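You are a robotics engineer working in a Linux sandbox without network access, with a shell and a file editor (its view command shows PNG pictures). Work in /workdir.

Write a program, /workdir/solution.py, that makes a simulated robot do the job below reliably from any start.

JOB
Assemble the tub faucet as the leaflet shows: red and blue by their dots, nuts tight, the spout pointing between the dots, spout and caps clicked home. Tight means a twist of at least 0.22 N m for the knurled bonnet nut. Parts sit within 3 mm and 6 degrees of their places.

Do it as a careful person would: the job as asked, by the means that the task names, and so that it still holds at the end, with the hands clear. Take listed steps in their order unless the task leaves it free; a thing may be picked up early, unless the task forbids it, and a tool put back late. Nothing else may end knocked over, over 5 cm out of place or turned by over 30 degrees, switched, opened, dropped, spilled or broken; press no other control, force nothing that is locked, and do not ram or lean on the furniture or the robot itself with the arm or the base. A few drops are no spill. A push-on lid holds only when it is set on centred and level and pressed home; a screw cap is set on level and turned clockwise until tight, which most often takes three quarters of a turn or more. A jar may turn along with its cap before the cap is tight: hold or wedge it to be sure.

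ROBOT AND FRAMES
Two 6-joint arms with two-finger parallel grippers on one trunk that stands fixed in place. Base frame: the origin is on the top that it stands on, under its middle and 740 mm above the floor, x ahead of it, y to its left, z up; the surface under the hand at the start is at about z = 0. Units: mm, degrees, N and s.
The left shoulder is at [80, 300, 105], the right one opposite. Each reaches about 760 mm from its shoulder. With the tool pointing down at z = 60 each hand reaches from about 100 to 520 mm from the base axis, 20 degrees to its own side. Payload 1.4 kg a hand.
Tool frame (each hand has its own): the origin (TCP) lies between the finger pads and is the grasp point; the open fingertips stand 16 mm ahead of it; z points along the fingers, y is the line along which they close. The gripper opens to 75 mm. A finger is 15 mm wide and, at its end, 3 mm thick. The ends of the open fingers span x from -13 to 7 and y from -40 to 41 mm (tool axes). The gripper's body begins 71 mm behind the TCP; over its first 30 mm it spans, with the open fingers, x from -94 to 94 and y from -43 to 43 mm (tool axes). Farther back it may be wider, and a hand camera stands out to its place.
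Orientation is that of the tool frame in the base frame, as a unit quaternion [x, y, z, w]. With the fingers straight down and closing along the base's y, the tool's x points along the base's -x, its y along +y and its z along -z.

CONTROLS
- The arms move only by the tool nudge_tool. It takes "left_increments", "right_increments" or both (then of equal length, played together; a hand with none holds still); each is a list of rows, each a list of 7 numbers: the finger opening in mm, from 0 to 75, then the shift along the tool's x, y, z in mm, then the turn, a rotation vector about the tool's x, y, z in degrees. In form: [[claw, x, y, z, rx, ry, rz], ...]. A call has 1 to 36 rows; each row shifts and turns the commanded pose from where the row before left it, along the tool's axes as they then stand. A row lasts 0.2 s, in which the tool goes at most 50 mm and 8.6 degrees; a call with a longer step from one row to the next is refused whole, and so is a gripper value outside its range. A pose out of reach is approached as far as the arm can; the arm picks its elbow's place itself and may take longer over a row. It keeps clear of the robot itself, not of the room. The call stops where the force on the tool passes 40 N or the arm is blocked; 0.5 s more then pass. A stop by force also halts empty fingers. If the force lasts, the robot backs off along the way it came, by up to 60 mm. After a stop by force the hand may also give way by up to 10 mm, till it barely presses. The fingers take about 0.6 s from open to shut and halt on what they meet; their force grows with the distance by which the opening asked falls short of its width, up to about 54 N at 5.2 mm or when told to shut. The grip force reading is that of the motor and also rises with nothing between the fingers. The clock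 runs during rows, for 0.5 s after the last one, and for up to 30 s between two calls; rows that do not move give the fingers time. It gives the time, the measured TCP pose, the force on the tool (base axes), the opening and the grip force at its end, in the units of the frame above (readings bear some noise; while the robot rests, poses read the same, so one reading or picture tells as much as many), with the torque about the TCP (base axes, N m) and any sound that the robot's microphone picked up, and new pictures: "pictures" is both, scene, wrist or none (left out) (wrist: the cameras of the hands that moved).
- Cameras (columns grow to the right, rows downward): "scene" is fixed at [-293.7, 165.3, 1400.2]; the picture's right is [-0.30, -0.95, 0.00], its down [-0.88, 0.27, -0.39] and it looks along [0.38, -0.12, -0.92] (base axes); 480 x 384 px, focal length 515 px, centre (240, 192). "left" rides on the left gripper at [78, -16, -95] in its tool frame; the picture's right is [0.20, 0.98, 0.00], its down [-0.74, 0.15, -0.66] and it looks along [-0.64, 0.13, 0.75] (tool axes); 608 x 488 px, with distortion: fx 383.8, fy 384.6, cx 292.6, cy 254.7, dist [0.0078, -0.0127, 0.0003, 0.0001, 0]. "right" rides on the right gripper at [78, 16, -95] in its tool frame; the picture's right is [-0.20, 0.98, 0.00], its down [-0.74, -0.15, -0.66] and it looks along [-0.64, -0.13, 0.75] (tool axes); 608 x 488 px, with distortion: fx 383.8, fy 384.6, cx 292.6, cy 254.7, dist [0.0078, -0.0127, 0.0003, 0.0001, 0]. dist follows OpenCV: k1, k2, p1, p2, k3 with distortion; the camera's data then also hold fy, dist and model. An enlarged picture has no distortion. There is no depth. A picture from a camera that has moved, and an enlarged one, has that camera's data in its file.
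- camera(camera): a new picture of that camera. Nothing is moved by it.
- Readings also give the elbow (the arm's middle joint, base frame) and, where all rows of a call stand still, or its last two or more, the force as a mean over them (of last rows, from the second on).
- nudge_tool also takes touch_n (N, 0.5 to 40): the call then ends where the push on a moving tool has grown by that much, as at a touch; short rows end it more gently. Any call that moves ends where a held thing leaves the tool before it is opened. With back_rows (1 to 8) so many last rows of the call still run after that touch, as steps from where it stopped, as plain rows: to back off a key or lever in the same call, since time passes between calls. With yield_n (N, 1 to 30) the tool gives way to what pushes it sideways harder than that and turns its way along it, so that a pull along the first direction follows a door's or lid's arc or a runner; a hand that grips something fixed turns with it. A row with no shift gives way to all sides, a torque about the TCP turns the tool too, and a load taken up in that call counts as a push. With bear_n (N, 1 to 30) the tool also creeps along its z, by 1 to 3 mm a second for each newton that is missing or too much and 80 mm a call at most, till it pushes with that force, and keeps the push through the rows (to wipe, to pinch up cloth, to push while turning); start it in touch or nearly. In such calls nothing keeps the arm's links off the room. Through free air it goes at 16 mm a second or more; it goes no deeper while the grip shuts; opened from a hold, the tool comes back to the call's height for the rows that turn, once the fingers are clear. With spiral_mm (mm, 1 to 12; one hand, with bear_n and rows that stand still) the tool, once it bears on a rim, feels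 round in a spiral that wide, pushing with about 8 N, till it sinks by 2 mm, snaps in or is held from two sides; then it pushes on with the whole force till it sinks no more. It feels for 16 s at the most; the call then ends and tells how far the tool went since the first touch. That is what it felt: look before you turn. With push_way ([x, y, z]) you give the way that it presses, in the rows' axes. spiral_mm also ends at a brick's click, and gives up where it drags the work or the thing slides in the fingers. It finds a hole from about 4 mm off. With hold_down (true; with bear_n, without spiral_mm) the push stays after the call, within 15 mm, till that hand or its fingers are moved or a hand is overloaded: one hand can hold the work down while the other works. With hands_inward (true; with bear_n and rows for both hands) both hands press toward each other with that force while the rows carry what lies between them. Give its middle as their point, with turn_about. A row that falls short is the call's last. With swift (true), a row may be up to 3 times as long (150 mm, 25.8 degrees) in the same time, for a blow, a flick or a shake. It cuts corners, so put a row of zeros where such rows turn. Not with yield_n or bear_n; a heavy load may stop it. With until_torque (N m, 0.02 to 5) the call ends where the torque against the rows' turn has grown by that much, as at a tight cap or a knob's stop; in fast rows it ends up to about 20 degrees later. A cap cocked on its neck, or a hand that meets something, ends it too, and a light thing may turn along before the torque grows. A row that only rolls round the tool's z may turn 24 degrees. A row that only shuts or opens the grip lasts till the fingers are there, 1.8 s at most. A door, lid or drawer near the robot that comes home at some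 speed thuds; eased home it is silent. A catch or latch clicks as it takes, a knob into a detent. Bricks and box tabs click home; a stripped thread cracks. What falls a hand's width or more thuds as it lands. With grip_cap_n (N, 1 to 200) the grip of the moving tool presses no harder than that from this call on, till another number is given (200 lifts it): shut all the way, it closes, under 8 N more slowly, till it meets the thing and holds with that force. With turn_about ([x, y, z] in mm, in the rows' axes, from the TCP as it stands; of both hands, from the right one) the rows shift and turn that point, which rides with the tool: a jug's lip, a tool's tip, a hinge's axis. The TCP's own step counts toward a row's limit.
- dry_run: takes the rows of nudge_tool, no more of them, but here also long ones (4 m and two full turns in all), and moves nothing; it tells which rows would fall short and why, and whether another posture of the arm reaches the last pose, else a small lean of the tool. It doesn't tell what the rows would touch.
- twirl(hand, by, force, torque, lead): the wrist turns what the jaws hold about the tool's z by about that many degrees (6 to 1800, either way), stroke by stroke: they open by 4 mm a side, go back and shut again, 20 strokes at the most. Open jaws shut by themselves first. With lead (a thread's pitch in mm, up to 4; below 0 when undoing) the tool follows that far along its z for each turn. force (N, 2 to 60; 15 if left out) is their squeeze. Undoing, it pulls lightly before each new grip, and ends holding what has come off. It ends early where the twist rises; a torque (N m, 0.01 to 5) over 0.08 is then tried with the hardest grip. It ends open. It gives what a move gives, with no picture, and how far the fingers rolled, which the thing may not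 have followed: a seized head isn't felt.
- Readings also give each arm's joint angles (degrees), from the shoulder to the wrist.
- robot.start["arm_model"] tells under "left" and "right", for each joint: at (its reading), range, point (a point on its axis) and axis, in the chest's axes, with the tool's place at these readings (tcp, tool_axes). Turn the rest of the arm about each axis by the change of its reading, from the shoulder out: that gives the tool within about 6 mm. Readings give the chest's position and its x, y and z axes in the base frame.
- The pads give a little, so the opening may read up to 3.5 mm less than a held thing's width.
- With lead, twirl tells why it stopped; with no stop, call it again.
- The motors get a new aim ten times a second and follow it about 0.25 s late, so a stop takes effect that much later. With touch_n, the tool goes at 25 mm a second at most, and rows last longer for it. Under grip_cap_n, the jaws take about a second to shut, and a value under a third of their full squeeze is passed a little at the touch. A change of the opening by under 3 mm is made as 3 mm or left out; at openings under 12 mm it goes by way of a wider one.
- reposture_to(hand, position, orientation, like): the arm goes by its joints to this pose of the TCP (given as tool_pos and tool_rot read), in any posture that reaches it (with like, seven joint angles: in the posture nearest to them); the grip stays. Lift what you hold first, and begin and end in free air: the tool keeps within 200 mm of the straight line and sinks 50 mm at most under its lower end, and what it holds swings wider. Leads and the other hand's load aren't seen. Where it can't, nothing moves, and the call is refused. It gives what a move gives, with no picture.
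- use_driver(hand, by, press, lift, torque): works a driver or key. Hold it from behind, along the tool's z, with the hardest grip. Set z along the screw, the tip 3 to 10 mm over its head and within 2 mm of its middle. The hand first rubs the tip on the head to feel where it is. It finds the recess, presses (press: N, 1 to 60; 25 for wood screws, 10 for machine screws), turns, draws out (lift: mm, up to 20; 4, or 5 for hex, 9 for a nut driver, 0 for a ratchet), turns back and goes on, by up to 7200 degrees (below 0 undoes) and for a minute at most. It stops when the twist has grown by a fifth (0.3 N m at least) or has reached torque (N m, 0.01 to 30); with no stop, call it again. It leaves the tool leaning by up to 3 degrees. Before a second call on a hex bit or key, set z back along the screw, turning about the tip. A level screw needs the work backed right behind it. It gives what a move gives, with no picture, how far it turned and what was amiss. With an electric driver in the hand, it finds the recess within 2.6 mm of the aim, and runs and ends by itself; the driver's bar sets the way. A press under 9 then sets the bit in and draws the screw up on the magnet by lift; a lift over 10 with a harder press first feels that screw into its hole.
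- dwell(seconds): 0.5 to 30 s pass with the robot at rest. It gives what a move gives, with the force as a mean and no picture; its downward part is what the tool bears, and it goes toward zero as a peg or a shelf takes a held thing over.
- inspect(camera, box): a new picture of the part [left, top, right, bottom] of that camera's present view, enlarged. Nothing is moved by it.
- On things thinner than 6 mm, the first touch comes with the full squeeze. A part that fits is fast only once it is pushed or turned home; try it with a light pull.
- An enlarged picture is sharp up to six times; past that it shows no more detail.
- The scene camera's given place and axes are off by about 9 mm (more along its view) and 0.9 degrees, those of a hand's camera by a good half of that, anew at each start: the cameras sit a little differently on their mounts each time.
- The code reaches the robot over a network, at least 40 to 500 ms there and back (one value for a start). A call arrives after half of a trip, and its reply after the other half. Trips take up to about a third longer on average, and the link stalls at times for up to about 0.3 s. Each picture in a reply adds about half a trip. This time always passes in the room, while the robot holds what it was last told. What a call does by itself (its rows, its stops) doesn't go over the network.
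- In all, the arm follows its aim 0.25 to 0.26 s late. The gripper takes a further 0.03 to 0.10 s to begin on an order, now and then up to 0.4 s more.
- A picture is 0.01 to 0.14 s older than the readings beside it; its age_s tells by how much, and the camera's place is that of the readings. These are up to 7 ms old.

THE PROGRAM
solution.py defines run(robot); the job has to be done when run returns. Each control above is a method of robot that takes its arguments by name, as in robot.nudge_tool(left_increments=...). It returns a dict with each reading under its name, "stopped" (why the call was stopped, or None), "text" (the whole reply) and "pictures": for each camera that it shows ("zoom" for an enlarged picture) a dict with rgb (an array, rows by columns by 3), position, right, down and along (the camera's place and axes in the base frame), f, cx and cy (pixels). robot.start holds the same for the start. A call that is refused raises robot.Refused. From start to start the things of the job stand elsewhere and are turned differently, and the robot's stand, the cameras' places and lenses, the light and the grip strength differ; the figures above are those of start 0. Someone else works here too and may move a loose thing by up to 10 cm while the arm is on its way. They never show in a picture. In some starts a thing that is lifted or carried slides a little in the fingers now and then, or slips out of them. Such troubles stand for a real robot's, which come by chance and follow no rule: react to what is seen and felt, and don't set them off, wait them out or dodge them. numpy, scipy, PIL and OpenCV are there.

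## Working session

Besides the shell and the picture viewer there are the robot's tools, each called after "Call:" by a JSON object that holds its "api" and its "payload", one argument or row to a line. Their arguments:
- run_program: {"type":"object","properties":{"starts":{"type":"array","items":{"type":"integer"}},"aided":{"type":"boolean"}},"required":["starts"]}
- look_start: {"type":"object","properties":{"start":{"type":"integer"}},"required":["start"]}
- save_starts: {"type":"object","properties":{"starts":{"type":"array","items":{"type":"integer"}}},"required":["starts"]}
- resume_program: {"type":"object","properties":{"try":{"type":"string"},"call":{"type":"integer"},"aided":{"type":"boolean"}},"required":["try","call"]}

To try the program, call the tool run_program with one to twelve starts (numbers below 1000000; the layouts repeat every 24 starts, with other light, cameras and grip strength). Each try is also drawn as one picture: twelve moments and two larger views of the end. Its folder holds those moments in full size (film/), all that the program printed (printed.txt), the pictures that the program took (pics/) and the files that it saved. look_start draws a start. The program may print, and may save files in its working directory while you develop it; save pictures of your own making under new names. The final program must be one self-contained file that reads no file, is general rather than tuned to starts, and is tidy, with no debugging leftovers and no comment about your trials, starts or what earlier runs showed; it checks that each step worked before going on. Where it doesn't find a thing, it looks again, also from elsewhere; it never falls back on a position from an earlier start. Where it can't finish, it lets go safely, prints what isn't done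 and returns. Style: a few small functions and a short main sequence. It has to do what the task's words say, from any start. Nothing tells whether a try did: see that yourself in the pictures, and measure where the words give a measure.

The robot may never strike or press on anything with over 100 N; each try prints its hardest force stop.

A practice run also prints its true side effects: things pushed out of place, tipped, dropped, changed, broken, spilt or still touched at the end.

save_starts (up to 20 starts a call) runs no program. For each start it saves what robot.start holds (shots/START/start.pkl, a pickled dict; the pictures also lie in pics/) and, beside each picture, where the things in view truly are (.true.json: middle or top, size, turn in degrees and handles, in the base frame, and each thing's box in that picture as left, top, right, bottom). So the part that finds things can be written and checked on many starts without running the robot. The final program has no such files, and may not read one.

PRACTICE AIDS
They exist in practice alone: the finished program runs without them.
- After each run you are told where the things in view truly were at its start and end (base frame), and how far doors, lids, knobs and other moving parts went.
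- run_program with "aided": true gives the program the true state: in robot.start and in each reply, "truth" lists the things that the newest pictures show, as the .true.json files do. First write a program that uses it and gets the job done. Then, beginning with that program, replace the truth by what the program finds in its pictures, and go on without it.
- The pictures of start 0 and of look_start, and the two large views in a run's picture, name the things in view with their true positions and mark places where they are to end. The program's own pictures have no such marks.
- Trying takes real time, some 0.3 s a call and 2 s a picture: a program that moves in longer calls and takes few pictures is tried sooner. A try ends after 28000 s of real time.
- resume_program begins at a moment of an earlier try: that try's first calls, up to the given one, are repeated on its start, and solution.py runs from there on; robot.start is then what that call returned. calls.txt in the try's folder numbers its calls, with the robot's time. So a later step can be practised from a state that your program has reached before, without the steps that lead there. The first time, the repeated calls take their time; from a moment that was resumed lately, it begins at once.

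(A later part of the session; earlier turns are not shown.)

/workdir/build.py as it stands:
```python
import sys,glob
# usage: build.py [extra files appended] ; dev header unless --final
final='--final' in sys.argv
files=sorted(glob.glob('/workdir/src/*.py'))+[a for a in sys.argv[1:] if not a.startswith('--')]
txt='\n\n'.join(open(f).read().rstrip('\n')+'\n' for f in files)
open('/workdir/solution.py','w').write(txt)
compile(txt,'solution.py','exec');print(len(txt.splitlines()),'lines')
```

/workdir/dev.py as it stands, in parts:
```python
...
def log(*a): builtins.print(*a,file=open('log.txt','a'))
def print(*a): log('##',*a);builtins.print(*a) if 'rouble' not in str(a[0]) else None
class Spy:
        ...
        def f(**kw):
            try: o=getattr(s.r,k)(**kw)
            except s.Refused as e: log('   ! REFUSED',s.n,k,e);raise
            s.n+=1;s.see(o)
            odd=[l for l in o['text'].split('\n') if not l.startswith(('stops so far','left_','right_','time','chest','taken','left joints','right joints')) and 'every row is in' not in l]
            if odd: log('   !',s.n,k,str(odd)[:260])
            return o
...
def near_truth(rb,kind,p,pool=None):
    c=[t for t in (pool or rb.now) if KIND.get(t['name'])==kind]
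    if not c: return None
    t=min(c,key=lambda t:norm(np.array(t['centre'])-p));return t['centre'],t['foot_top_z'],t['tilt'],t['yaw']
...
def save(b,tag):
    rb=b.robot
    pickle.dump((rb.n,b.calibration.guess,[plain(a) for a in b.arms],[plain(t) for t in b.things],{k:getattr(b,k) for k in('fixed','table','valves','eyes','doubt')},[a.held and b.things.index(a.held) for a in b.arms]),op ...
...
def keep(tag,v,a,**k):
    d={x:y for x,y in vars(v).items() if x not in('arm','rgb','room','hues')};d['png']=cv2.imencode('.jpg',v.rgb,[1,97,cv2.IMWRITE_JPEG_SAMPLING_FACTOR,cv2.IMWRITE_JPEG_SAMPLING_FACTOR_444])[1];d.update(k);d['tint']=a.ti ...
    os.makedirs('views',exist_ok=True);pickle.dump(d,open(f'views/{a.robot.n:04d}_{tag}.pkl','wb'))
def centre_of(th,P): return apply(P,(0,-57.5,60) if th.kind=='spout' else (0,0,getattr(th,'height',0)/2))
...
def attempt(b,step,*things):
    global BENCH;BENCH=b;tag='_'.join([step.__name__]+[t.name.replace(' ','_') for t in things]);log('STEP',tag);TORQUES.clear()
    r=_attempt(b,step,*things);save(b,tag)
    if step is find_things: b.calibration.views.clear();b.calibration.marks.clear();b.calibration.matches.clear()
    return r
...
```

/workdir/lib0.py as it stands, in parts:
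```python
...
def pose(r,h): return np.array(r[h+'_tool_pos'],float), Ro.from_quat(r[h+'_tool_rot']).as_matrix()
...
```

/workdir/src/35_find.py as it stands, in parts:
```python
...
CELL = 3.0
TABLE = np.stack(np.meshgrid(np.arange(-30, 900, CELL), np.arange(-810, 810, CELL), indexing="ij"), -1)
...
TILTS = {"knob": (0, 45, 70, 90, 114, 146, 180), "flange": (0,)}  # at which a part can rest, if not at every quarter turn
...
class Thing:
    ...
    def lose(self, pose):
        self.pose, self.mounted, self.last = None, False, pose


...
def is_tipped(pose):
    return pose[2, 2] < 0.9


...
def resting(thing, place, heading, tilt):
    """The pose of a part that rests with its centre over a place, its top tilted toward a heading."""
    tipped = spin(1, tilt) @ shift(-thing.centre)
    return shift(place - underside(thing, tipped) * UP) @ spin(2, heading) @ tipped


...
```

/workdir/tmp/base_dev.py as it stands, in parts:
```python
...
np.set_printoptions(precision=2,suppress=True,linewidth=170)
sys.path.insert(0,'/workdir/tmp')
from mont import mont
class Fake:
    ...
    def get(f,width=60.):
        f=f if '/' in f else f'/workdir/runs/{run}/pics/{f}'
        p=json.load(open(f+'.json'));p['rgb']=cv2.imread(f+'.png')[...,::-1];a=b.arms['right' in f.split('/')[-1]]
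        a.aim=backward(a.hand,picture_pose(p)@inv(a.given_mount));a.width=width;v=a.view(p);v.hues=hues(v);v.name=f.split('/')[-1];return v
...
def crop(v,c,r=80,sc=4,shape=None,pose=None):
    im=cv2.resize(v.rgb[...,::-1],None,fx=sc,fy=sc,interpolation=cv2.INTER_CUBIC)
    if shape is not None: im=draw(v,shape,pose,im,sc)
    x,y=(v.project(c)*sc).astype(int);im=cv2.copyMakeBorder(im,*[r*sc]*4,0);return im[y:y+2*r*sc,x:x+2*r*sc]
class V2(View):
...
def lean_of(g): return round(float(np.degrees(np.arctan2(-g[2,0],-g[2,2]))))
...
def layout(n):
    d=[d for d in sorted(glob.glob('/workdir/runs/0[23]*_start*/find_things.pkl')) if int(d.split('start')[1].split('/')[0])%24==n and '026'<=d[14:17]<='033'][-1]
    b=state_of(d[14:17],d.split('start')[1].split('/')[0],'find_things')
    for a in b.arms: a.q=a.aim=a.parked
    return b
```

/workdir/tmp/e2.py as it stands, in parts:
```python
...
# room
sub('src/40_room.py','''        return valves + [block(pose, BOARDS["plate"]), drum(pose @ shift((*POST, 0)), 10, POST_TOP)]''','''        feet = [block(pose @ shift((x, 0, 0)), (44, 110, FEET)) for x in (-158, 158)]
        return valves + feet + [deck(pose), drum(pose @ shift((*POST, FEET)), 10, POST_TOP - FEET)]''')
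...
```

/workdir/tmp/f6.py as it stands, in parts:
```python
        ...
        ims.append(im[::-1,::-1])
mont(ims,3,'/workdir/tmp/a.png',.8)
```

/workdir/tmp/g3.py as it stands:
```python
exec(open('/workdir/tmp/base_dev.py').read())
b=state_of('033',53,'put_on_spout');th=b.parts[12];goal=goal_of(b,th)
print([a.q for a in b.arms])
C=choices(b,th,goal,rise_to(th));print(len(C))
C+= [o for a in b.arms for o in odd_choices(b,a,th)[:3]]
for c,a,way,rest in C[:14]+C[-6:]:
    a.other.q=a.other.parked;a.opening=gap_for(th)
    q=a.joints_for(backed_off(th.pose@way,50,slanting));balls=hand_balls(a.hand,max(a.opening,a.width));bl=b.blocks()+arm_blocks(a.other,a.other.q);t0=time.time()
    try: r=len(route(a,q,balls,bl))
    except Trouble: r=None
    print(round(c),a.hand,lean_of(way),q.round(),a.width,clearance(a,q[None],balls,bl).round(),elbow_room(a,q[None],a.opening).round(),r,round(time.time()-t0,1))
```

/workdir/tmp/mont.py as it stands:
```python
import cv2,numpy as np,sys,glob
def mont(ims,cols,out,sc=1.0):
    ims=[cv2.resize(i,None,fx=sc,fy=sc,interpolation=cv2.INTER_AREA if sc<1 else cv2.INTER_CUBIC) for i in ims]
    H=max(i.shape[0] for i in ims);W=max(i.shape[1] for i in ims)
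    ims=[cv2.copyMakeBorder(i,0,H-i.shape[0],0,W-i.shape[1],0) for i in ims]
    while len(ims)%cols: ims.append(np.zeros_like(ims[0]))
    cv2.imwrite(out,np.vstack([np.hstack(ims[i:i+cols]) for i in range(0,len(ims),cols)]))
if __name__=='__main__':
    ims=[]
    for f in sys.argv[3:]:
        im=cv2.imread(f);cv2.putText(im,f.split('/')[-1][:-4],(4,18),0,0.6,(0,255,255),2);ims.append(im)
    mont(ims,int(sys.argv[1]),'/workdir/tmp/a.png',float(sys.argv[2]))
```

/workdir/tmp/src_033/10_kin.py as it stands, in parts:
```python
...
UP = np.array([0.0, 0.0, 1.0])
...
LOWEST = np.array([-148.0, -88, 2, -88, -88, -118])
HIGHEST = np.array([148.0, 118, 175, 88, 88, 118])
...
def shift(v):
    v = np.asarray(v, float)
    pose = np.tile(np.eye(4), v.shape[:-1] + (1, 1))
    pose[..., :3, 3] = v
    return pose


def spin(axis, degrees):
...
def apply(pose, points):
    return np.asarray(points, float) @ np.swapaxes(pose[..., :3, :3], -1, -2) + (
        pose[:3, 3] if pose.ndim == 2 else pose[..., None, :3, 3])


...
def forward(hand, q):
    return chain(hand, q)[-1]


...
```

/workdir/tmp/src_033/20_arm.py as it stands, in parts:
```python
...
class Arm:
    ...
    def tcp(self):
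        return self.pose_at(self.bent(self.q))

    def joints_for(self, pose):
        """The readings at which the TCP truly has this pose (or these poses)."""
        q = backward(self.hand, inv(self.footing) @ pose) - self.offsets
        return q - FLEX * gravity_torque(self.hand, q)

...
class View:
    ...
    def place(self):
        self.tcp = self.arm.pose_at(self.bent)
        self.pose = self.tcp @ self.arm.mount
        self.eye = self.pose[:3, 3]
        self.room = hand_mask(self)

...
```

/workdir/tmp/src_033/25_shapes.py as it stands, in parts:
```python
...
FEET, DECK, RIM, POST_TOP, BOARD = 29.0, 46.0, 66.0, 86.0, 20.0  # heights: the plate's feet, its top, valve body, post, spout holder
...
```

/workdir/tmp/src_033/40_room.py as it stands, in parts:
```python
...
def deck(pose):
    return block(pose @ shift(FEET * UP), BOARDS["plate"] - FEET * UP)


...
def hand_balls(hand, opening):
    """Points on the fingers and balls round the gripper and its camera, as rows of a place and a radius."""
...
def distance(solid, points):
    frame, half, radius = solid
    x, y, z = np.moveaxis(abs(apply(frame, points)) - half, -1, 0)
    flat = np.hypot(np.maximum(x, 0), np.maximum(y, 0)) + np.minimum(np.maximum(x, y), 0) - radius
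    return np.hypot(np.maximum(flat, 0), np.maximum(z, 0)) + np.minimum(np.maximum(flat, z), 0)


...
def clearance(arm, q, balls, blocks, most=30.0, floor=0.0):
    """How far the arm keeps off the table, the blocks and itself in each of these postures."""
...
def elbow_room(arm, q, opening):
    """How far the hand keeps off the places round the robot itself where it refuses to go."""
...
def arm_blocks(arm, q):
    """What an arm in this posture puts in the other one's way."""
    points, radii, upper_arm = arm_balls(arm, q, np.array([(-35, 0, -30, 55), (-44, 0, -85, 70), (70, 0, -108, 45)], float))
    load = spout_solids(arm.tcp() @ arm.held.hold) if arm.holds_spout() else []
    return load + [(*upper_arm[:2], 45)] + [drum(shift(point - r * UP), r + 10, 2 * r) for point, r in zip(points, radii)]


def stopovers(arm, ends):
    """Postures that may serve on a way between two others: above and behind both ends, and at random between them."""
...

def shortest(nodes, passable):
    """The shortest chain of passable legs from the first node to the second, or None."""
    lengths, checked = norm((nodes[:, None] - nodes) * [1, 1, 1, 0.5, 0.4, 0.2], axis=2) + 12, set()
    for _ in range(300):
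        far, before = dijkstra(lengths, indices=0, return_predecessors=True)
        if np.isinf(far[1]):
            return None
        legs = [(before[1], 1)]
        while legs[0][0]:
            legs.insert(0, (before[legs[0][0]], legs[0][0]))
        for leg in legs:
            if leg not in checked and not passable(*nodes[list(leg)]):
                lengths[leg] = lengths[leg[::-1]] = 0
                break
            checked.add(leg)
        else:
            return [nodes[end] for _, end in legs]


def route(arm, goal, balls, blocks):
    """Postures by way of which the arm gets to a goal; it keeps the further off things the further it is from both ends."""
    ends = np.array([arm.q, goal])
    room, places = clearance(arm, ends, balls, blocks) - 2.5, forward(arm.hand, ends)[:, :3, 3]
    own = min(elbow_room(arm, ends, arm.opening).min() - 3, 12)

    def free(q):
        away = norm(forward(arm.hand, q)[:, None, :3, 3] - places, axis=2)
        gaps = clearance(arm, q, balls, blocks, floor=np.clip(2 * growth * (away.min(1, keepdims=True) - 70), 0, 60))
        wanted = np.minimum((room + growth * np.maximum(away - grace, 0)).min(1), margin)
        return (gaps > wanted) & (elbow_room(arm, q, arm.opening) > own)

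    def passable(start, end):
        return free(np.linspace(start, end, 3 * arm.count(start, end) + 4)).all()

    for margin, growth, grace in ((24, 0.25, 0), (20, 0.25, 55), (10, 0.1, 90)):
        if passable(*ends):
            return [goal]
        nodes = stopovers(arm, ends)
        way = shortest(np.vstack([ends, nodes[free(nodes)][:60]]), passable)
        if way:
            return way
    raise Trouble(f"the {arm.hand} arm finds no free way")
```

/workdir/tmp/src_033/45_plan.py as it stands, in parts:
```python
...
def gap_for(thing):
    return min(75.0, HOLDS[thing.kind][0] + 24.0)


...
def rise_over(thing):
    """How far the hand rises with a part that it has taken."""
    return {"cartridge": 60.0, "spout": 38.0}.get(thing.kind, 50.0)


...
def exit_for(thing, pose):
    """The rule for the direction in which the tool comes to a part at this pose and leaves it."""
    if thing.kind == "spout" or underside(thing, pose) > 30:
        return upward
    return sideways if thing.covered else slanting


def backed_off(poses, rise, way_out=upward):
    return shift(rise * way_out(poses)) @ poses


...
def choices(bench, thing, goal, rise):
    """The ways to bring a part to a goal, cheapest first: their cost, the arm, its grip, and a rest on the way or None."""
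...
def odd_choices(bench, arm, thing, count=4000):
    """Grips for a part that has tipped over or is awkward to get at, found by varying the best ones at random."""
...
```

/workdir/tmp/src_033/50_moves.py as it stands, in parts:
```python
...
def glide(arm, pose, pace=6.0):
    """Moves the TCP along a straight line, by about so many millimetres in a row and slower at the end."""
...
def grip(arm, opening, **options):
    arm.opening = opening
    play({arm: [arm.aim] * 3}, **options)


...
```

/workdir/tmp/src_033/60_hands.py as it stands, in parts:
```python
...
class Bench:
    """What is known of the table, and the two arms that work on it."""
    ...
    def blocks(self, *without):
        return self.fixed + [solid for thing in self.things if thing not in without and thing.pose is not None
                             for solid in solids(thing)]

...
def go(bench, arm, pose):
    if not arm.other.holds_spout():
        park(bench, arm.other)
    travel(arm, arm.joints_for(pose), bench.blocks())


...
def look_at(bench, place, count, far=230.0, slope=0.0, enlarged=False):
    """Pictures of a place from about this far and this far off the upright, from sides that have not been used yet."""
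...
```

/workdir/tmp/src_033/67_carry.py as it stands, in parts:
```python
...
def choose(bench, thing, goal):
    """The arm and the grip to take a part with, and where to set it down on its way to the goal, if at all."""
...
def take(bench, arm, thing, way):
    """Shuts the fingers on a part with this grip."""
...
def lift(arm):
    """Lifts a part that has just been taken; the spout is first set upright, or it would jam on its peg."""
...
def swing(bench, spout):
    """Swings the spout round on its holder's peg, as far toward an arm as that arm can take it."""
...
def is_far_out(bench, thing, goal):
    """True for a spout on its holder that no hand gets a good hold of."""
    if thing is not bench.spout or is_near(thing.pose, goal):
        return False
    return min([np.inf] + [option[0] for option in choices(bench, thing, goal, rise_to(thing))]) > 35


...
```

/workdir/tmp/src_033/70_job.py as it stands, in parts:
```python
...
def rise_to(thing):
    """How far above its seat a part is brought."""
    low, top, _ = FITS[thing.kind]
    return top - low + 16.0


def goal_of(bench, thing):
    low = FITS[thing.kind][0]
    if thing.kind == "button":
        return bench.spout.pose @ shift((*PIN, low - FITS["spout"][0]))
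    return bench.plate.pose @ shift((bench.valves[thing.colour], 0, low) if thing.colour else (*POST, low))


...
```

```bash
cd /workdir && cat > tmp/e.py <<'E'
import sys;sys.path.insert(0,'/workdir/tmp');from ed import *
sub('src/40_room.py','''def shortest(nodes''','''def escape(arm, q, balls, blocks):
    """Postures that lead in small steps from a cramped one up into free air."""
    dice, nodes = np.random.default_rng(0), [q]
    for stride in np.linspace(1, 3, 12):
        tried = np.clip(nodes[-1] + dice.uniform(-stride, stride, (200, 6)) * [2, 2, 2, 3, 3, 5], LOWEST + 1, HIGHEST - 1)
        room = np.minimum(clearance(arm, tried, balls, blocks), elbow_room(arm, tried, arm.opening))
        nodes.append(tried[(room + 0.05 * forward(arm.hand, tried)[:, 2, 3]).argmax()])
    return nodes[1:]


def shortest(nodes''')
sub('src/40_room.py','''    for margin, growth, grace in ((24, 0.25, 0), (20, 0.25, 55), (10, 0.1, 90)):
        if passable(*ends):
            return [goal]
        nodes = stopovers(arm, ends)
        way = shortest(np.vstack([ends, nodes[free(nodes)][:60]]), passable)
        if way:
            return way
    raise''','''    for margin, growth, grace in ((24, 0.25, 0), (20, 0.25, 55), (10, 0.1, 90), (3, 0.05, 120)):
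        if passable(*ends):
            return [goal]
        nodes = np.vstack([escape(arm, end, balls, blocks) for end in ends if grace] + [stopovers(arm, ends)])
        way = shortest(np.vstack([ends, nodes[free(nodes)][:60 + grace // 3]]), passable)
        if way:
            return way
    arm.barred.append(goal)
    raise''')
E
python3 tmp/e.py; python3 tmp/g3.py | head -8
cat > tmp/g5.py <<'E'
exec(open('/workdir/tmp/base_dev.py').read())
rng=np.random.default_rng(int(sys.argv[1]));t0=time.time();n=0
while time.time()-t0<float(sys.argv[2]):
    s=rng.integers(24);b=layout(s);k=rng.choice([0,1,2,3,4,5,6,7,8,9,10,12])
    for t in b.parts[:k]: t.pose=goal_of(b,t);t.mounted=True
    th=b.parts[k];goal=goal_of(b,th)
    if th.pose is None or is_tipped(th.pose): continue
    P=shift(spin(2,rng.uniform(0,360))[:3,0]*rng.uniform(50,100))@th.pose
    if min(distance(so,apply(P,th.shape[::7,:3])).min() for so in b.blocks(th))<3 or not b.table[tuple(np.clip(((P[:2,3]-TABLE[0,0])//CELL).astype(int),0,np.array(b.table.shape)-1))]: continue
    th.pose=P;n+=1;place=apply(P,th.centre);dd=distance(deck(b.plate.pose),np.r_[place[:2],FEET]);th.covered=place[2]<FEET and dd<th.radius
    C=choices(b,th,goal,rise_to(th))
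    if not C or C[0][0]>22: C=sorted(C+[o for a in b.arms for o in odd_choices(b,a,th)],key=lambda o:o[0])
    r=None
    if C:
        c,a,way,rest=C[0];a.opening=gap_for(th);q=a.joints_for(backed_off(th.pose@way,rise_over(th),exit_for(th,P)))
        try: r=len(route(a,q,hand_balls(a.hand,75),b.blocks()+arm_blocks(a.other,a.other.q)))
        except Trouble: pass
    if r is None or c>25 or th.covered: print(n,s,th.kind,P[:2,3].round(),'in plate',apply(inv(b.plate.pose),place)[:2].round(),th.covered,C and (round(c),lean_of(way),r),flush=True)
print('N',n)
E
(python3 tmp/g5.py 0 200 > tmp/o0.txt 2>&1 & python3 tmp/g5.py 1 200 > tmp/o1.txt 2>&1; wait); cat tmp/o0.txt tmp/o1.txt
```

```text
[array([-22.27,   4.41,  93.89,  70.92,  -4.9 , -16.29]), array([-31.53, -32.09,  92.3 ,  75.18,   0.73,   0.3 ])]
3
51 left -10 [ -5. -22. 137.  71.   2. -26.] 61.2 [1.] [8.] 3 7.6
57 left -32 [ 29.  -6. 136.  74.  12. -25.] 61.2 [11.] [-0.] 3 0.8
72 left -10 [  1. -25. 139.  71.   3. -33.] 61.2 [2.] [-3.] 3 7.4
34 left -10 [ -8. -21. 136.  70.   2. -23.] 61.2 [3.] [14.] 4 10.4
34 left -10 [ -8. -21. 136.  70.   2. -23.] 61.2 [3.] [14.] 3 10.6
34 left -10 [ -8. -21. 136.  70.   2. -23.] 61.2 [3.] [13.] 3 6.6
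14 7 flange [637. -84.] in plate [301. 327.] False []
15 1 cartridge [250.  37.] in plate [37. 65.] True (1, -10, 2)
136 22 button [270. 220.] in plate [  31. -123.] False (39, 48, 2)
173 5 flange [399. 210.] in plate [-19.  77.] True (12, -10, 1)
277 2 cartridge [134. 361.] in plate [-169. -177.] False (31, 0, 1)
319 22 button [141. 355.] in plate [ 167. -251.] False (50, -26, 3)
N 328
82 21 button [434. 178.] in plate [144. -67.] False []
156 18 button [291. -40.] in plate [-63. -43.] True []
222 3 cartridge [626. 314.] in plate [-314.  296.] False (30, -49, 1)
226 12 button [242. 203.] in plate [ 19. -78.] False []
N 283
```

```bash
cd /workdir && cat > tmp/g6.py <<'E'
exec(open('/workdir/tmp/base_dev.py').read())
rng=np.random.default_rng(int(sys.argv[1]));t0=time.time();n=0
while n<float(sys.argv[2]):
    s=rng.integers(24);b=layout(s);k=rng.choice([2,4,6,7,6,7,8,12,0])
    for t in b.parts[:k]: t.pose=goal_of(b,t);t.mounted=True
    th=b.parts[k];goal=goal_of(b,th)
    if th.pose is None or is_tipped(th.pose): continue
    u=rng.uniform();place=(u*th.pose+(1-u)*goal)[:3,3]*[1,1,0]+np.r_[rng.normal(size=2)*35,0];tilt=90 if k==0 else rng.choice(TILTS.get(th.kind,(0,90,180))[1:]);h=rng.uniform(0,360);P=resting(th,place,h,tilt)
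    if min(distance(so,apply(P,th.shape[::7,:3])).min() for so in b.blocks(th))<2: continue
    dd=distance(deck(b.plate.pose),np.r_[place[:2],FEET])
    if dd<1: continue
    th.pose=P;n+=1;th.covered=dd<th.radius
    C=sorted([o for a in b.arms for o in odd_choices(b,a,th)],key=lambda o:o[0])
    if not C: print(n,s,th.kind,tilt,P[:2,3].round(),'in plate',apply(inv(b.plate.pose),place)[:2].round(),'axis',(inv(b.plate.pose)@P)[:2,2],th.covered,flush=True)
print('N',n,time.time()-t0)
E
(python3 tmp/g6.py 0 50 > tmp/o0.txt 2>&1 & python3 tmp/g6.py 1 50 > tmp/o1.txt 2>&1; wait); cat tmp/o0.txt tmp/o1.txt
```

```text
35 15 cartridge 90 [454.  58.] in plate [-98. -84.] axis [0.95 0.32] False
38 15 button 180 [373. 140.] in plate [  -1. -125.] axis [-0. -0.] False
40 22 knob 114 [190.  29.] in plate [86. 81.] axis [-0.77  0.49] False
42 21 nut 90 [179. -66.] in plate [-209.  -17.] axis [-0.46 -0.89] False
N 50 389.3895127773285
14 7 button 180 [191. 221.] in plate [ -13. -113.] axis [-0. -0.] False
30 16 button 90 [238. 184.] in plate [ 46. -78.] axis [ 0.78 -0.63] False
35 10 button 180 [331. 245.] in plate [  25. -102.] axis [-0. -0.] False
41 3 knob 90 [234.  56.] in plate [-66. -81.] axis [-0.54  0.84] False
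46 22 button 90 [206. 252.] in plate [  88. -150.] axis [-0.98  0.18] False
50 15 button 180 [360. 119.] in plate [   1. -100.] axis [ 0. -0.] False
N 50 386.89632511138916
```

```bash
cd /workdir && cat > exp_spoutdrop.py <<'E'
class Drop(Exception): pass
def drop_spout(b):
    global follow
    th=b.spout;rng=np.random.default_rng(int(abs(b.plate.pose[0,3])));goal=goal_of(b,th)
    if is_far_out(b,th,goal): swing(b,th)
    a,way,rest=choose(b,th,goal);take(b,a,th,way);lift(a);f=follow;u=rng.uniform(.3,.8)
    def cut(arm,path): f(arm,path[:max(1,int(u*len(path)))]);raise Drop
    follow=cut
    try: go(b,a,shift(rise_to(th)*UP)@(goal if rest is None else rest)@inv(th.hold))
    except Drop: pass
    follow=f;was=a.tcp()@th.hold;grip(a,a.width+9);a.held=None;th.lose(was);grip(a,61.);glide(a,shift(30*UP)@a.tcp())
    b.robot.camera(camera='scene');log('DROP',round(u,2),'from',centre_of(th,was),'->',near_truth(b.robot,'spout',was[:3,3]));save(b,'dropped');return was
def _run(robot):
    b=Bench(robot);attempt(b,find_things);was=drop_spout(b);c=centre_of(b.spout,was)*[1,1,0]
    V=look_at(b,c,3,370)+look_at(b,c,2,370,35);t=near_truth(b.robot,'spout',c)
    if t: V+=look_at(b,np.array(t[0]),3,290,35)
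    for k,v in enumerate(V): keep(f'fall{k}',v,v.arm,last=was)
    log('TRUE',near_truth(b.robot,'spout',c));attempt(b,retire)
E
python3 build.py dev.py exp_spoutdrop.py
```

```text
2224 lines
```

Call:
{"api": "run_program", "payload": {
  "starts": [0,1,2,3,6,9,10,14,17,20],
  "aided": true
}}

```text
start 0: the program ran to its end; ended at 327 s after 100 calls; force stops 0; side effects: none; picture: runs/034_start0/film.png
truly, at the start (base frame, mm): faucet deck plate middle [257.0, 2.0, 43.0], turned 2.0 degrees; valve cartridge middle [159.0, 250.0, 41.0], turned -99.0 degrees; valve cover middle [493.0, -266.0, 21.0], turned -47.0 degrees; crystal knob middle [188.0, 118.0, 18.0], turned -105.0 degrees; valve cartridge middle [109.0, 396.0, 41.0], turned -115.0 degrees; valve cover middle [182.0, -271.0, 21.0], turned -51.0 degrees; crystal knob middle [148.0, -399.0, 18.0], turned 170.0 degrees; spout flange middle [319.0, -392.0, 6.0], turned 33.0 degrees; knurled bonnet nut middle [254.0, -97.0, 11.0], turned -15.0 degrees; index cap middle [302.0, -273.0, 7.0], turned -76.0 degrees; knurled bonnet nut middle [414.0, -236.0, 11.0], turned -105.0 degrees; index cap middle [342.0, -148.0, 7.0], turned -90.0 degrees; arched spout middle [410.0, 451.0, 80.0], turned -96.0 degrees; diverter button middle [241.0, 425.0, 9.0], turned -63.0 degrees; spout holder middle [410.0, 451.0, 44.0], turned -96.0 degrees; leaflet middle [619.0, 69.0, 133.0], turned -98.0 degrees
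truly, at the end (base frame, mm): faucet deck plate middle [257.0, 2.0, 43.0], turned 1.0 degrees; valve cartridge middle [159.0, 250.0, 41.0], turned -99.0 degrees; valve cover middle [493.0, -266.0, 21.0], turned -47.0 degrees; crystal knob middle [188.0, 118.0, 18.0], turned -105.0 degrees; valve cartridge middle [109.0, 396.0, 41.0], turned -115.0 degrees; valve cover middle [182.0, -271.0, 21.0], turned -51.0 degrees; crystal knob middle [148.0, -399.0, 18.0], turned 170.0 degrees; spout flange middle [319.0, -392.0, 6.0], turned 33.0 degrees; knurled bonnet nut middle [254.0, -97.0, 11.0], turned -15.0 degrees; index cap middle [302.0, -273.0, 7.0], turned -76.0 degrees; knurled bonnet nut middle [414.0, -236.0, 11.0], turned -105.0 degrees; index cap middle [342.0, -148.0, 7.0], turned -90.0 degrees; arched spout middle [289.0, 89.0, 39.0], turned 61.0 degrees; spout holder middle [410.0, 451.0, 44.0], turned -96.0 degrees

start 1: the program ran to its end; ended at 281 s after 89 calls; force stops 0; side effects: none; picture: runs/034_start1/film.png
truly, at the start (base frame, mm): faucet deck plate middle [318.0, 7.0, 43.0], turned 96.0 degrees; valve cartridge middle [198.0, 317.0, 41.0], turned 42.0 degrees; valve cover middle [377.0, -305.0, 21.0], turned -115.0 degrees; crystal knob middle [112.0, 76.0, 18.0], turned 156.0 degrees; valve cartridge middle [206.0, 115.0, 41.0], turned 163.0 degrees; valve cover middle [524.0, -319.0, 21.0], turned -161.0 degrees; spout flange middle [487.0, -216.0, 6.0], turned -18.0 degrees; knurled bonnet nut middle [193.0, -122.0, 11.0], turned -114.0 degrees; index cap middle [190.0, -253.0, 7.0], turned -106.0 degrees; knurled bonnet nut middle [326.0, -396.0, 11.0], turned -103.0 degrees; index cap middle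 [186.0, -188.0, 7.0], turned -12.0 degrees; arched spout middle [377.0, 407.0, 80.0], turned -71.0 degrees; diverter button middle [350.0, 239.0, 9.0], turned -103.0 degrees; spout holder middle [377.0, 407.0, 44.0], turned -71.0 degrees; leaflet middle [555.0, 54.0, 133.0], turned -94.0 degrees
truly, at the end (base frame, mm): faucet deck plate middle [318.0, 7.0, 43.0], turned 96.0 degrees; valve cartridge middle [198.0, 317.0, 41.0], turned 42.0 degrees; valve cover middle [377.0, -305.0, 21.0], turned -115.0 degrees; valve cartridge middle [206.0, 115.0, 41.0], turned 163.0 degrees; valve cover middle [524.0, -319.0, 21.0], turned -161.0 degrees; crystal knob middle [163.0, -472.0, 18.0], turned 116.0 degrees; knurled bonnet nut middle [326.0, -396.0, 11.0], turned -103.0 degrees; arched spout middle [452.0, 216.0, 20.0], turned 99.0 degrees; diverter button middle [350.0, 239.0, 9.0], turned -103.0 degrees; spout holder middle [377.0, 407.0, 44.0], turned -71.0 degrees

start 2: the program ran to its end; ended at 526 s after 173 calls; force stops 0; side effects: none; picture: runs/034_start2/film.png
truly, at the start (base frame, mm): faucet deck plate middle [306.0, 187.0, 43.0], turned -92.0 degrees; valve cartridge middle [89.0, 419.0, 41.0], turned 2.0 degrees; valve cover middle [457.0, -238.0, 21.0], turned 16.0 degrees; crystal knob middle [195.0, 77.0, 18.0], turned -143.0 degrees; valve cartridge middle [445.0, 373.0, 41.0], turned -169.0 degrees; valve cover middle [40.0, -101.0, 21.0], turned -109.0 degrees; crystal knob middle [288.0, -311.0, 18.0], turned 107.0 degrees; spout flange middle [489.0, 5.0, 6.0], turned 157.0 degrees; knurled bonnet nut middle [241.0, -74.0, 11.0], turned -120.0 degrees; knurled bonnet nut middle [433.0, -160.0,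 11.0], turned -101.0 degrees; arched spout middle [340.0, 551.0, 80.0], turned -93.0 degrees; leaflet middle [648.0, 206.0, 133.0], turned -89.0 degrees; spout holder middle [340.0, 551.0, 44.0], turned -93.0 degrees
truly, at the end (base frame, mm): faucet deck plate middle [306.0, 187.0, 43.0], turned -92.0 degrees; valve cartridge middle [89.0, 419.0, 41.0], turned 2.0 degrees; valve cover middle [457.0, -238.0, 21.0], turned 16.0 degrees; crystal knob middle [195.0, 77.0, 18.0], turned -143.0 degrees; valve cartridge middle [445.0, 373.0, 41.0], turned -169.0 degrees; crystal knob middle [288.0, -311.0, 18.0], turned 107.0 degrees; knurled bonnet nut middle [241.0, -74.0, 11.0], turned -120.0 degrees; arched spout middle [302.0, 541.0, 40.0], turned -47.0 degrees; spout holder middle [341.0, 552.0, 44.0], turned -93.0 degrees

start 3: the program ran to its end; ended at 226 s after 80 calls; force stops 0; side effects: none; picture: runs/034_start3/film.png
truly, at the start (base frame, mm): faucet deck plate middle [330.0, 0.0, 43.0], turned -90.0 degrees; valve cover middle [484.0, -262.0, 21.0], turned 39.0 degrees; crystal knob middle [187.0, -170.0, 18.0], turned 117.0 degrees; valve cartridge middle [546.0, 341.0, 41.0], turned 9.0 degrees; valve cover middle [377.0, -239.0, 21.0], turned -168.0 degrees; crystal knob middle [226.0, 37.0, 18.0], turned 52.0 degrees; spout flange middle [459.0, 18.0, 6.0], turned -121.0 degrees; index cap middle [381.0, -426.0, 7.0], turned -72.0 degrees; knurled bonnet nut middle [249.0, -338.0, 11.0], turned -70.0 degrees; index cap middle [343.0, -334.0, 7.0], turned 123.0 degrees; arched spout middle [372.0, 330.0, 80.0], turned -90.0 degrees; diverter button middle [58.0, 95.0, 9.0], turned 144.0 degrees; spout holder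 middle [373.0, 330.0, 44.0], turned -90.0 degrees; leaflet middle [627.0, 71.0, 133.0], turned -85.0 degrees
truly, at the end (base frame, mm): faucet deck plate middle [330.0, 0.0, 43.0], turned -90.0 degrees; valve cartridge middle [187.0, 414.0, 41.0], turned 148.0 degrees; valve cover middle [484.0, -262.0, 21.0], turned 39.0 degrees; crystal knob middle [187.0, -170.0, 18.0], turned 117.0 degrees; valve cartridge middle [546.0, 341.0, 41.0], turned 9.0 degrees; valve cover middle [377.0, -239.0, 21.0], turned -168.0 degrees; crystal knob middle [226.0, 37.0, 18.0], turned 52.0 degrees; spout flange middle [459.0, 18.0, 6.0], turned -121.0 degrees; knurled bonnet nut middle [157.0, -241.0, 11.0], turned 70.0 degrees; index cap middle [381.0, -426.0, 7.0], turned -72.0 degrees; knurled bonnet nut middle [249.0, -338.0, 11.0], turned -70.0 degrees; index cap middle [343.0, -334.0, 7.0], turned 123.0 degrees; arched spout middle [343.0, 39.0, 52.0], turned -83.0 degrees; diverter button middle [58.0, 95.0, 9.0], turned 144.0 degrees; spout holder middle [373.0, 330.0, 44.0], turned -90.0 degrees

start 6: the program ran to its end; ended at 276 s after 81 calls; force stops 0; side effects: none; picture: runs/034_start6/film.png
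truly, at the start (base frame, mm): faucet deck plate middle [412.0, 269.0, 43.0], turned 90.0 degrees; valve cartridge middle [245.0, 428.0, 41.0], turned 161.0 degrees; valve cover middle [531.0, 32.0, 21.0], turned 59.0 degrees; crystal knob middle [464.0, -219.0, 18.0], turned -31.0 degrees; valve cartridge middle [463.0, 594.0, 41.0], turned 86.0 degrees; valve cover middle [431.0, -29.0, 21.0], turned 137.0 degrees; crystal knob middle [88.0, 92.0, 18.0], turned 125.0 degrees; spout flange middle [228.0, -207.0, 6.0], turned -75.0 degrees; knurled bonnet nut middle [262.0, 148.0, 11.0], turned -106.0 degrees; index cap middle [210.0, -60.0, 7.0], turned -121.0 degrees; knurled bonnet nut middle [305.0, -42.0, 11.0], turned -111.0 degrees; index cap middle [357.0, 47.0, 7.0], turned -95.0 degrees; arched spout middle [311.0, 590.0, 80.0], turned -64.0 degrees; leaflet middle [613.0, 332.0, 133.0], turned -82.0 degrees; spout holder middle [311.0, 591.0, 44.0], turned -64.0 degrees
truly, at the end (base frame, mm): faucet deck plate middle [412.0, 269.0, 43.0], turned 91.0 degrees; valve cover middle [531.0, 32.0, 21.0], turned 59.0 degrees; crystal knob middle [464.0, -219.0, 18.0], turned -31.0 degrees; valve cartridge middle [463.0, 594.0, 41.0], turned 86.0 degrees; valve cover middle [431.0, -29.0, 21.0], turned 137.0 degrees; crystal knob middle [88.0, 92.0, 18.0], turned 125.0 degrees; spout flange middle [228.0, -207.0, 6.0], turned -75.0 degrees; knurled bonnet nut middle [262.0, 148.0, 11.0], turned -106.0 degrees; index cap middle [210.0, -60.0, 7.0], turned -121.0 degrees; knurled bonnet nut middle [305.0, -42.0, 11.0], turned -111.0 degrees; index cap middle [357.0, 47.0, 7.0], turned -95.0 degrees; arched spout middle [404.0, 348.0, 76.0], turned -30.0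 degrees; diverter button middle [173.0, 308.0, 9.0], turned 119.0 degrees; spout holder middle [311.0, 591.0, 44.0], turned -64.0 degrees; leaflet middle [613.0, 332.0, 133.0], turned -82.0 degrees

start 9: the program ran to its end; ended at 260 s after 94 calls; force stops 0; side effects: none; picture: runs/034_start9/film.png
truly, at the start (base frame, mm): faucet deck plate middle [283.0, 110.0, 43.0], turned 177.0 degrees; valve cartridge middle [251.0, 358.0, 41.0], turned 19.0 degrees; valve cover middle [555.0, -164.0, 21.0], turned -115.0 degrees; crystal knob middle [264.0, 259.0, 18.0], turned 18.0 degrees; valve cover middle [131.0, -205.0, 21.0], turned 62.0 degrees; crystal knob middle [378.0, -219.0, 18.0], turned 78.0 degrees; spout flange middle [108.0, -61.0, 6.0], turned -22.0 degrees; knurled bonnet nut middle [222.0, -57.0, 11.0], turned -150.0 degrees; index cap middle [223.0, -135.0, 7.0], turned -71.0 degrees; knurled bonnet nut middle [290.0, -286.0, 11.0], turned -77.0 degrees; index cap middle [259.0, -203.0, 7.0], turned -39.0 degrees; arched spout middle [354.0, 519.0, 80.0], turned -94.0 degrees; diverter button middle [203.0, 546.0, 9.0], turned -155.0 degrees; spout holder middle [354.0, 519.0, 44.0], turned -94.0 degrees; leaflet middle [596.0, 117.0, 133.0], turned -91.0 degrees
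truly, at the end (base frame, mm): faucet deck plate middle [283.0, 110.0, 43.0], turned 177.0 degrees; valve cartridge middle [251.0, 358.0, 41.0], turned 19.0 degrees; valve cover middle [555.0, -164.0, 21.0], turned -115.0 degrees; crystal knob middle [258.0, 256.0, 18.0], turned 24.0 degrees; valve cartridge middle [228.0, 434.0, 41.0], turned -88.0 degrees; valve cover middle [131.0, -205.0, 21.0], turned 62.0 degrees; crystal knob middle [378.0, -219.0, 18.0], turned 78.0 degrees; spout flange middle [108.0, -61.0, 6.0], turned -22.0 degrees; knurled bonnet nut middle [222.0, -57.0, 11.0], turned -150.0 degrees; index cap middle [223.0, -135.0, 7.0], turned -71.0 degrees; knurled bonnet nut middle [290.0, -286.0, 11.0], turned -77.0 degrees; index cap middle [259.0, -203.0, 7.0], turned -39.0 degrees; arched spout middle [338.0, 249.0, 20.0], turned 71.0 degrees; diverter button middle [203.0, 546.0, 9.0], turned -155.0 degrees; spout holder middle [354.0, 519.0, 44.0], turned -94.0 degrees

start 10: the program ran to its end; ended at 264 s after 86 calls; force stops 0; side effects: none; picture: runs/034_start10/film.png
truly, at the start (base frame, mm): faucet deck plate middle [311.0, 142.0, 43.0], turned 155.0 degrees; valve cartridge middle [261.0, 318.0, 41.0], turned 154.0 degrees; valve cover middle [349.0, -338.0, 21.0], turned -57.0 degrees; crystal knob middle [489.0, -48.0, 18.0], turned -22.0 degrees; valve cartridge middle [392.0, 635.0, 41.0], turned -6.0 degrees; valve cover middle [136.0, -193.0, 21.0], turned -43.0 degrees; crystal knob middle [200.0, -45.0, 18.0], turned -125.0 degrees; spout flange middle [121.0, -41.0, 6.0], turned -172.0 degrees; knurled bonnet nut middle [305.0, -50.0, 11.0], turned -81.0 degrees; index cap middle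 [235.0, -121.0, 7.0], turned -121.0 degrees; knurled bonnet nut middle [428.0, -185.0, 11.0], turned 179.0 degrees; index cap middle [403.0, -96.0, 7.0], turned 136.0 degrees; arched spout middle [345.0, 497.0, 80.0], turned -92.0 degrees; diverter button middle [243.0, 369.0, 9.0], turned -115.0 degrees; spout holder middle [345.0, 497.0, 44.0], turned -92.0 degrees; leaflet middle [650.0, 279.0, 133.0], turned -91.0 degrees
truly, at the end (base frame, mm): faucet deck plate middle [311.0, 142.0, 43.0], turned 155.0 degrees; valve cartridge middle [261.0, 318.0, 41.0], turned 154.0 degrees; valve cover middle [349.0, -338.0, 21.0], turned -57.0 degrees; crystal knob middle [489.0, -48.0, 18.0], turned -22.0 degrees; valve cartridge middle [392.0, 635.0, 41.0], turned -6.0 degrees; crystal knob middle [200.0, -45.0, 18.0], turned -125.0 degrees; knurled bonnet nut middle [305.0, -50.0, 11.0], turned -81.0 degrees; index cap middle [235.0, -121.0, 7.0], turned -121.0 degrees; index cap middle [403.0, -96.0, 7.0], turned 136.0 degrees; arched spout middle [302.0, 396.0, 40.0], turned -138.0 degrees; diverter button middle [243.0, 369.0, 9.0], turned -115.0 degrees; spout holder middle [345.0, 497.0, 44.0], turned -92.0 degrees

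start 14: the program ran to its end; ended at 250 s after 87 calls; force stops 0; side effects: none; picture: runs/034_start14/film.png
truly, at the start (base frame, mm): faucet deck plate middle [239.0, 103.0, 43.0], turned -4.0 degrees; valve cartridge middle [449.0, 211.0, 41.0], turned 92.0 degrees; valve cover middle [154.0, -104.0, 21.0], turned 98.0 degrees; crystal knob middle [421.0, -7.0, 18.0], turned 95.0 degrees; valve cartridge middle [381.0, 238.0, 41.0], turned 163.0 degrees; valve cover middle [242.0, -278.0, 21.0], turned -99.0 degrees; crystal knob middle [442.0, -418.0, 18.0], turned -4.0 degrees; spout flange middle [425.0, -154.0, 6.0], turned 9.0 degrees; knurled bonnet nut middle [347.0, -128.0, 11.0], turned -74.0 degrees; index cap middle [351.0, -315.0, 7.0], turned -90.0 degrees; knurled bonnet nut middle [314.0, -366.0, 11.0], turned -108.0 degrees; index cap middle [338.0, -262.0, 7.0], turned 81.0 degrees; arched spout middle [240.0, 406.0, 80.0], turned -114.0 degrees; spout holder middle [240.0, 406.0, 44.0], turned -114.0 degrees; leaflet middle [643.0, 39.0, 133.0], turned -89.0 degrees
truly, at the end (base frame, mm): faucet deck plate middle [239.0, 103.0, 43.0], turned -4.0 degrees; valve cartridge middle [449.0, 211.0, 41.0], turned 92.0 degrees; valve cover middle [154.0, -104.0, 21.0], turned 98.0 degrees; crystal knob middle [421.0, -7.0, 18.0], turned 95.0 degrees; valve cartridge middle [381.0, 238.0, 41.0], turned 163.0 degrees; valve cover middle [242.0, -278.0, 21.0], turned -99.0 degrees; crystal knob middle [442.0, -418.0, 18.0], turned -4.0 degrees; spout flange middle [425.0, -154.0, 6.0], turned 9.0 degrees; knurled bonnet nut middle [347.0, -128.0, 11.0], turned -74.0 degrees; index cap middle [351.0, -315.0,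 7.0], turned -90.0 degrees; knurled bonnet nut middle [314.0, -366.0, 11.0], turned -108.0 degrees; index cap middle [338.0, -262.0, 7.0], turned 81.0 degrees; arched spout middle [192.0, 226.0, 20.0], turned -165.0 degrees; diverter button middle [198.0, 230.0, 9.0], turned -123.0 degrees; spout holder middle [241.0, 406.0, 44.0], turned -115.0 degrees

start 17: the program ran to its end; ended at 245 s after 81 calls; force stops 0; side effects: none; picture: runs/034_start17/film.png
truly, at the start (base frame, mm): faucet deck plate middle [250.0, -68.0, 43.0], turned 172.0 degrees; valve cartridge middle [208.0, 399.0, 41.0], turned -29.0 degrees; valve cover middle [477.0, -220.0, 21.0], turned -168.0 degrees; crystal knob middle [302.0, 69.0, 18.0], turned -127.0 degrees; valve cartridge middle [153.0, 152.0, 41.0], turned 84.0 degrees; valve cover middle [439.0, -329.0, 21.0], turned -174.0 degrees; crystal knob middle [258.0, -354.0, 18.0], turned 140.0 degrees; spout flange middle [413.0, -474.0, 6.0], turned -115.0 degrees; knurled bonnet nut middle [279.0, -223.0, 11.0], turned -117.0 degrees; index cap middle [175.0, -366.0, 7.0], turned 34.0 degrees; knurled bonnet nut middle [334.0, -444.0, 11.0], turned -108.0 degrees; index cap middle [348.0, -279.0, 7.0], turned -37.0 degrees; arched spout middle [360.0, 247.0, 80.0], turned -91.0 degrees; diverter button middle [142.0, 66.0, 9.0], turned -67.0 degrees; spout holder middle [360.0, 251.0, 44.0], turned -96.0 degrees; leaflet middle [645.0, 69.0, 133.0], turned -92.0 degrees
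truly, at the end (base frame, mm): faucet deck plate middle [250.0, -69.0, 43.0], turned 172.0 degrees; valve cartridge middle [208.0, 399.0, 41.0], turned -29.0 degrees; valve cover middle [477.0, -220.0, 21.0], turned -168.0 degrees; crystal knob middle [391.0, 122.0, 18.0], turned 139.0 degrees; valve cartridge middle [153.0, 152.0, 41.0], turned 84.0 degrees; valve cover middle [439.0, -329.0, 21.0], turned -174.0 degrees; crystal knob middle [258.0, -354.0, 18.0], turned 140.0 degrees; spout flange middle [413.0, -474.0, 6.0], turned -115.0 degrees; knurled bonnet nut middle [279.0, -223.0, 11.0], turned -117.0 degrees; index cap middle [175.0, -366.0, 7.0], turned 34.0 degrees; knurled bonnet nut middle [334.0, -444.0, 11.0], turned -108.0 degrees; index cap middle [348.0, -279.0, 7.0], turned -37.0 degrees; arched spout middle [232.0, 3.0, 61.0], turned -166.0 degrees; diverter button middle [142.0, 66.0, 9.0], turned -67.0 degrees; spout holder middle [361.0, 251.0, 44.0], turned -95.0 degrees

start 20: the program ran to its end; ended at 316 s after 89 calls; force stops 0; side effects: none; picture: runs/034_start20/film.png
truly, at the start (base frame, mm): faucet deck plate middle [336.0, -165.0, 43.0], turned -96.0 degrees; valve cartridge middle [372.0, 258.0, 41.0], turned -165.0 degrees; valve cover middle [476.0, -359.0, 21.0], turned 126.0 degrees; crystal knob middle [317.0, -577.0, 18.0], turned -86.0 degrees; valve cartridge middle [103.0, -141.0, 41.0], turned 10.0 degrees; valve cover middle [606.0, -512.0, 21.0], turned 14.0 degrees; crystal knob middle [350.0, -697.0, 18.0], turned 48.0 degrees; spout flange middle [345.0, -425.0, 6.0], turned 156.0 degrees; knurled bonnet nut middle [180.0, -334.0, 11.0], turned -107.0 degrees; index cap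 middle [143.0, -607.0, 7.0], turned -111.0 degrees; knurled bonnet nut middle [389.0, -568.0, 11.0], turned 176.0 degrees; arched spout middle [372.0, 130.0, 80.0], turned -90.0 degrees; diverter button middle [224.0, -196.0, 9.0], turned -19.0 degrees; spout holder middle [373.0, 130.0, 44.0], turned -90.0 degrees
truly, at the end (base frame, mm): faucet deck plate middle [336.0, -165.0, 43.0], turned -96.0 degrees; valve cartridge middle [372.0, 258.0, 41.0], turned -165.0 degrees; valve cover middle [476.0, -359.0, 21.0], turned 126.0 degrees; crystal knob middle [317.0, -577.0, 18.0], turned -86.0 degrees; valve cartridge middle [103.0, -141.0, 41.0], turned 10.0 degrees; valve cover middle [606.0, -512.0, 21.0], turned 14.0 degrees; crystal knob middle [350.0, -697.0, 18.0], turned 48.0 degrees; spout flange middle [345.0, -425.0, 6.0], turned 156.0 degrees; knurled bonnet nut middle [180.0, -334.0, 11.0], turned -107.0 degrees; knurled bonnet nut middle [389.0, -568.0, 11.0], turned 176.0 degrees; arched spout middle [335.0, 66.0, 40.0], turned 98.0 degrees; diverter button middle [224.0, -196.0, 9.0], turned -19.0 degrees; spout holder middle [373.0, 130.0, 44.0], turned -90.0 degrees
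```

```bash
cd /workdir; grep "DROP\|TRUE" runs/034_*/log.txt | sed 's/runs.034_//; s/.log.txt//; s/  */ /g' | grep TRUE; cat > tmp/h0.py <<'E'
exec(open('/workdir/tmp/base_dev.py').read())
ims=[]
for s in (0,1,2,3,6,9,10,14,17,20):
    F=sorted(glob.glob(f'/workdir/runs/034_start{s}/views/*fall*'));v=V2(F[-2]);t=[t for t in v.truth if t['name']=='arched spout'][0]
    im=crop(v,np.array(t['centre']),150,1).copy();cv2.putText(im,str(s),(5,20),0,.7,(255,255,255),2);ims.append(im)
cv2.imwrite('/workdir/tmp/a.png',np.vstack([np.hstack(ims[:5]),np.hstack(ims[5:])]))
E
python3 tmp/h0.py
```

```text
start0:TRUE ([289.0, 89.0, 39.0], [-21.0, 100.0], 101, 61.0)
start1:TRUE ([452.0, 216.0, 20.0], [0.0, 40.0], 90, 99.0)
start10:TRUE ([302.0, 396.0, 40.0], [-46.0, 127.0], 24, -138.0)
start14:TRUE ([192.0, 226.0, 20.0], [0.0, 40.0], 90, -165.0)
start17:TRUE ([232.0, 3.0, 61.0], [-38.0, 161.0], 60, -166.0)
start2:TRUE ([302.0, 541.0, 40.0], [20.0, 60.0], 90, -47.0)
start20:TRUE ([335.0, 66.0, 40.0], [20.0, 60.0], 90, 98.0)
start3:TRUE ([343.0, 39.0, 52.0], [-22.0, 126.0], 11, -83.0)
start6:TRUE ([404.0, 348.0, 76.0], [-17.0, 169.0], 33, -30.0)
start9:TRUE ([338.0, 249.0, 20.0], [0.0, 40.0], 90, 71.0)
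```

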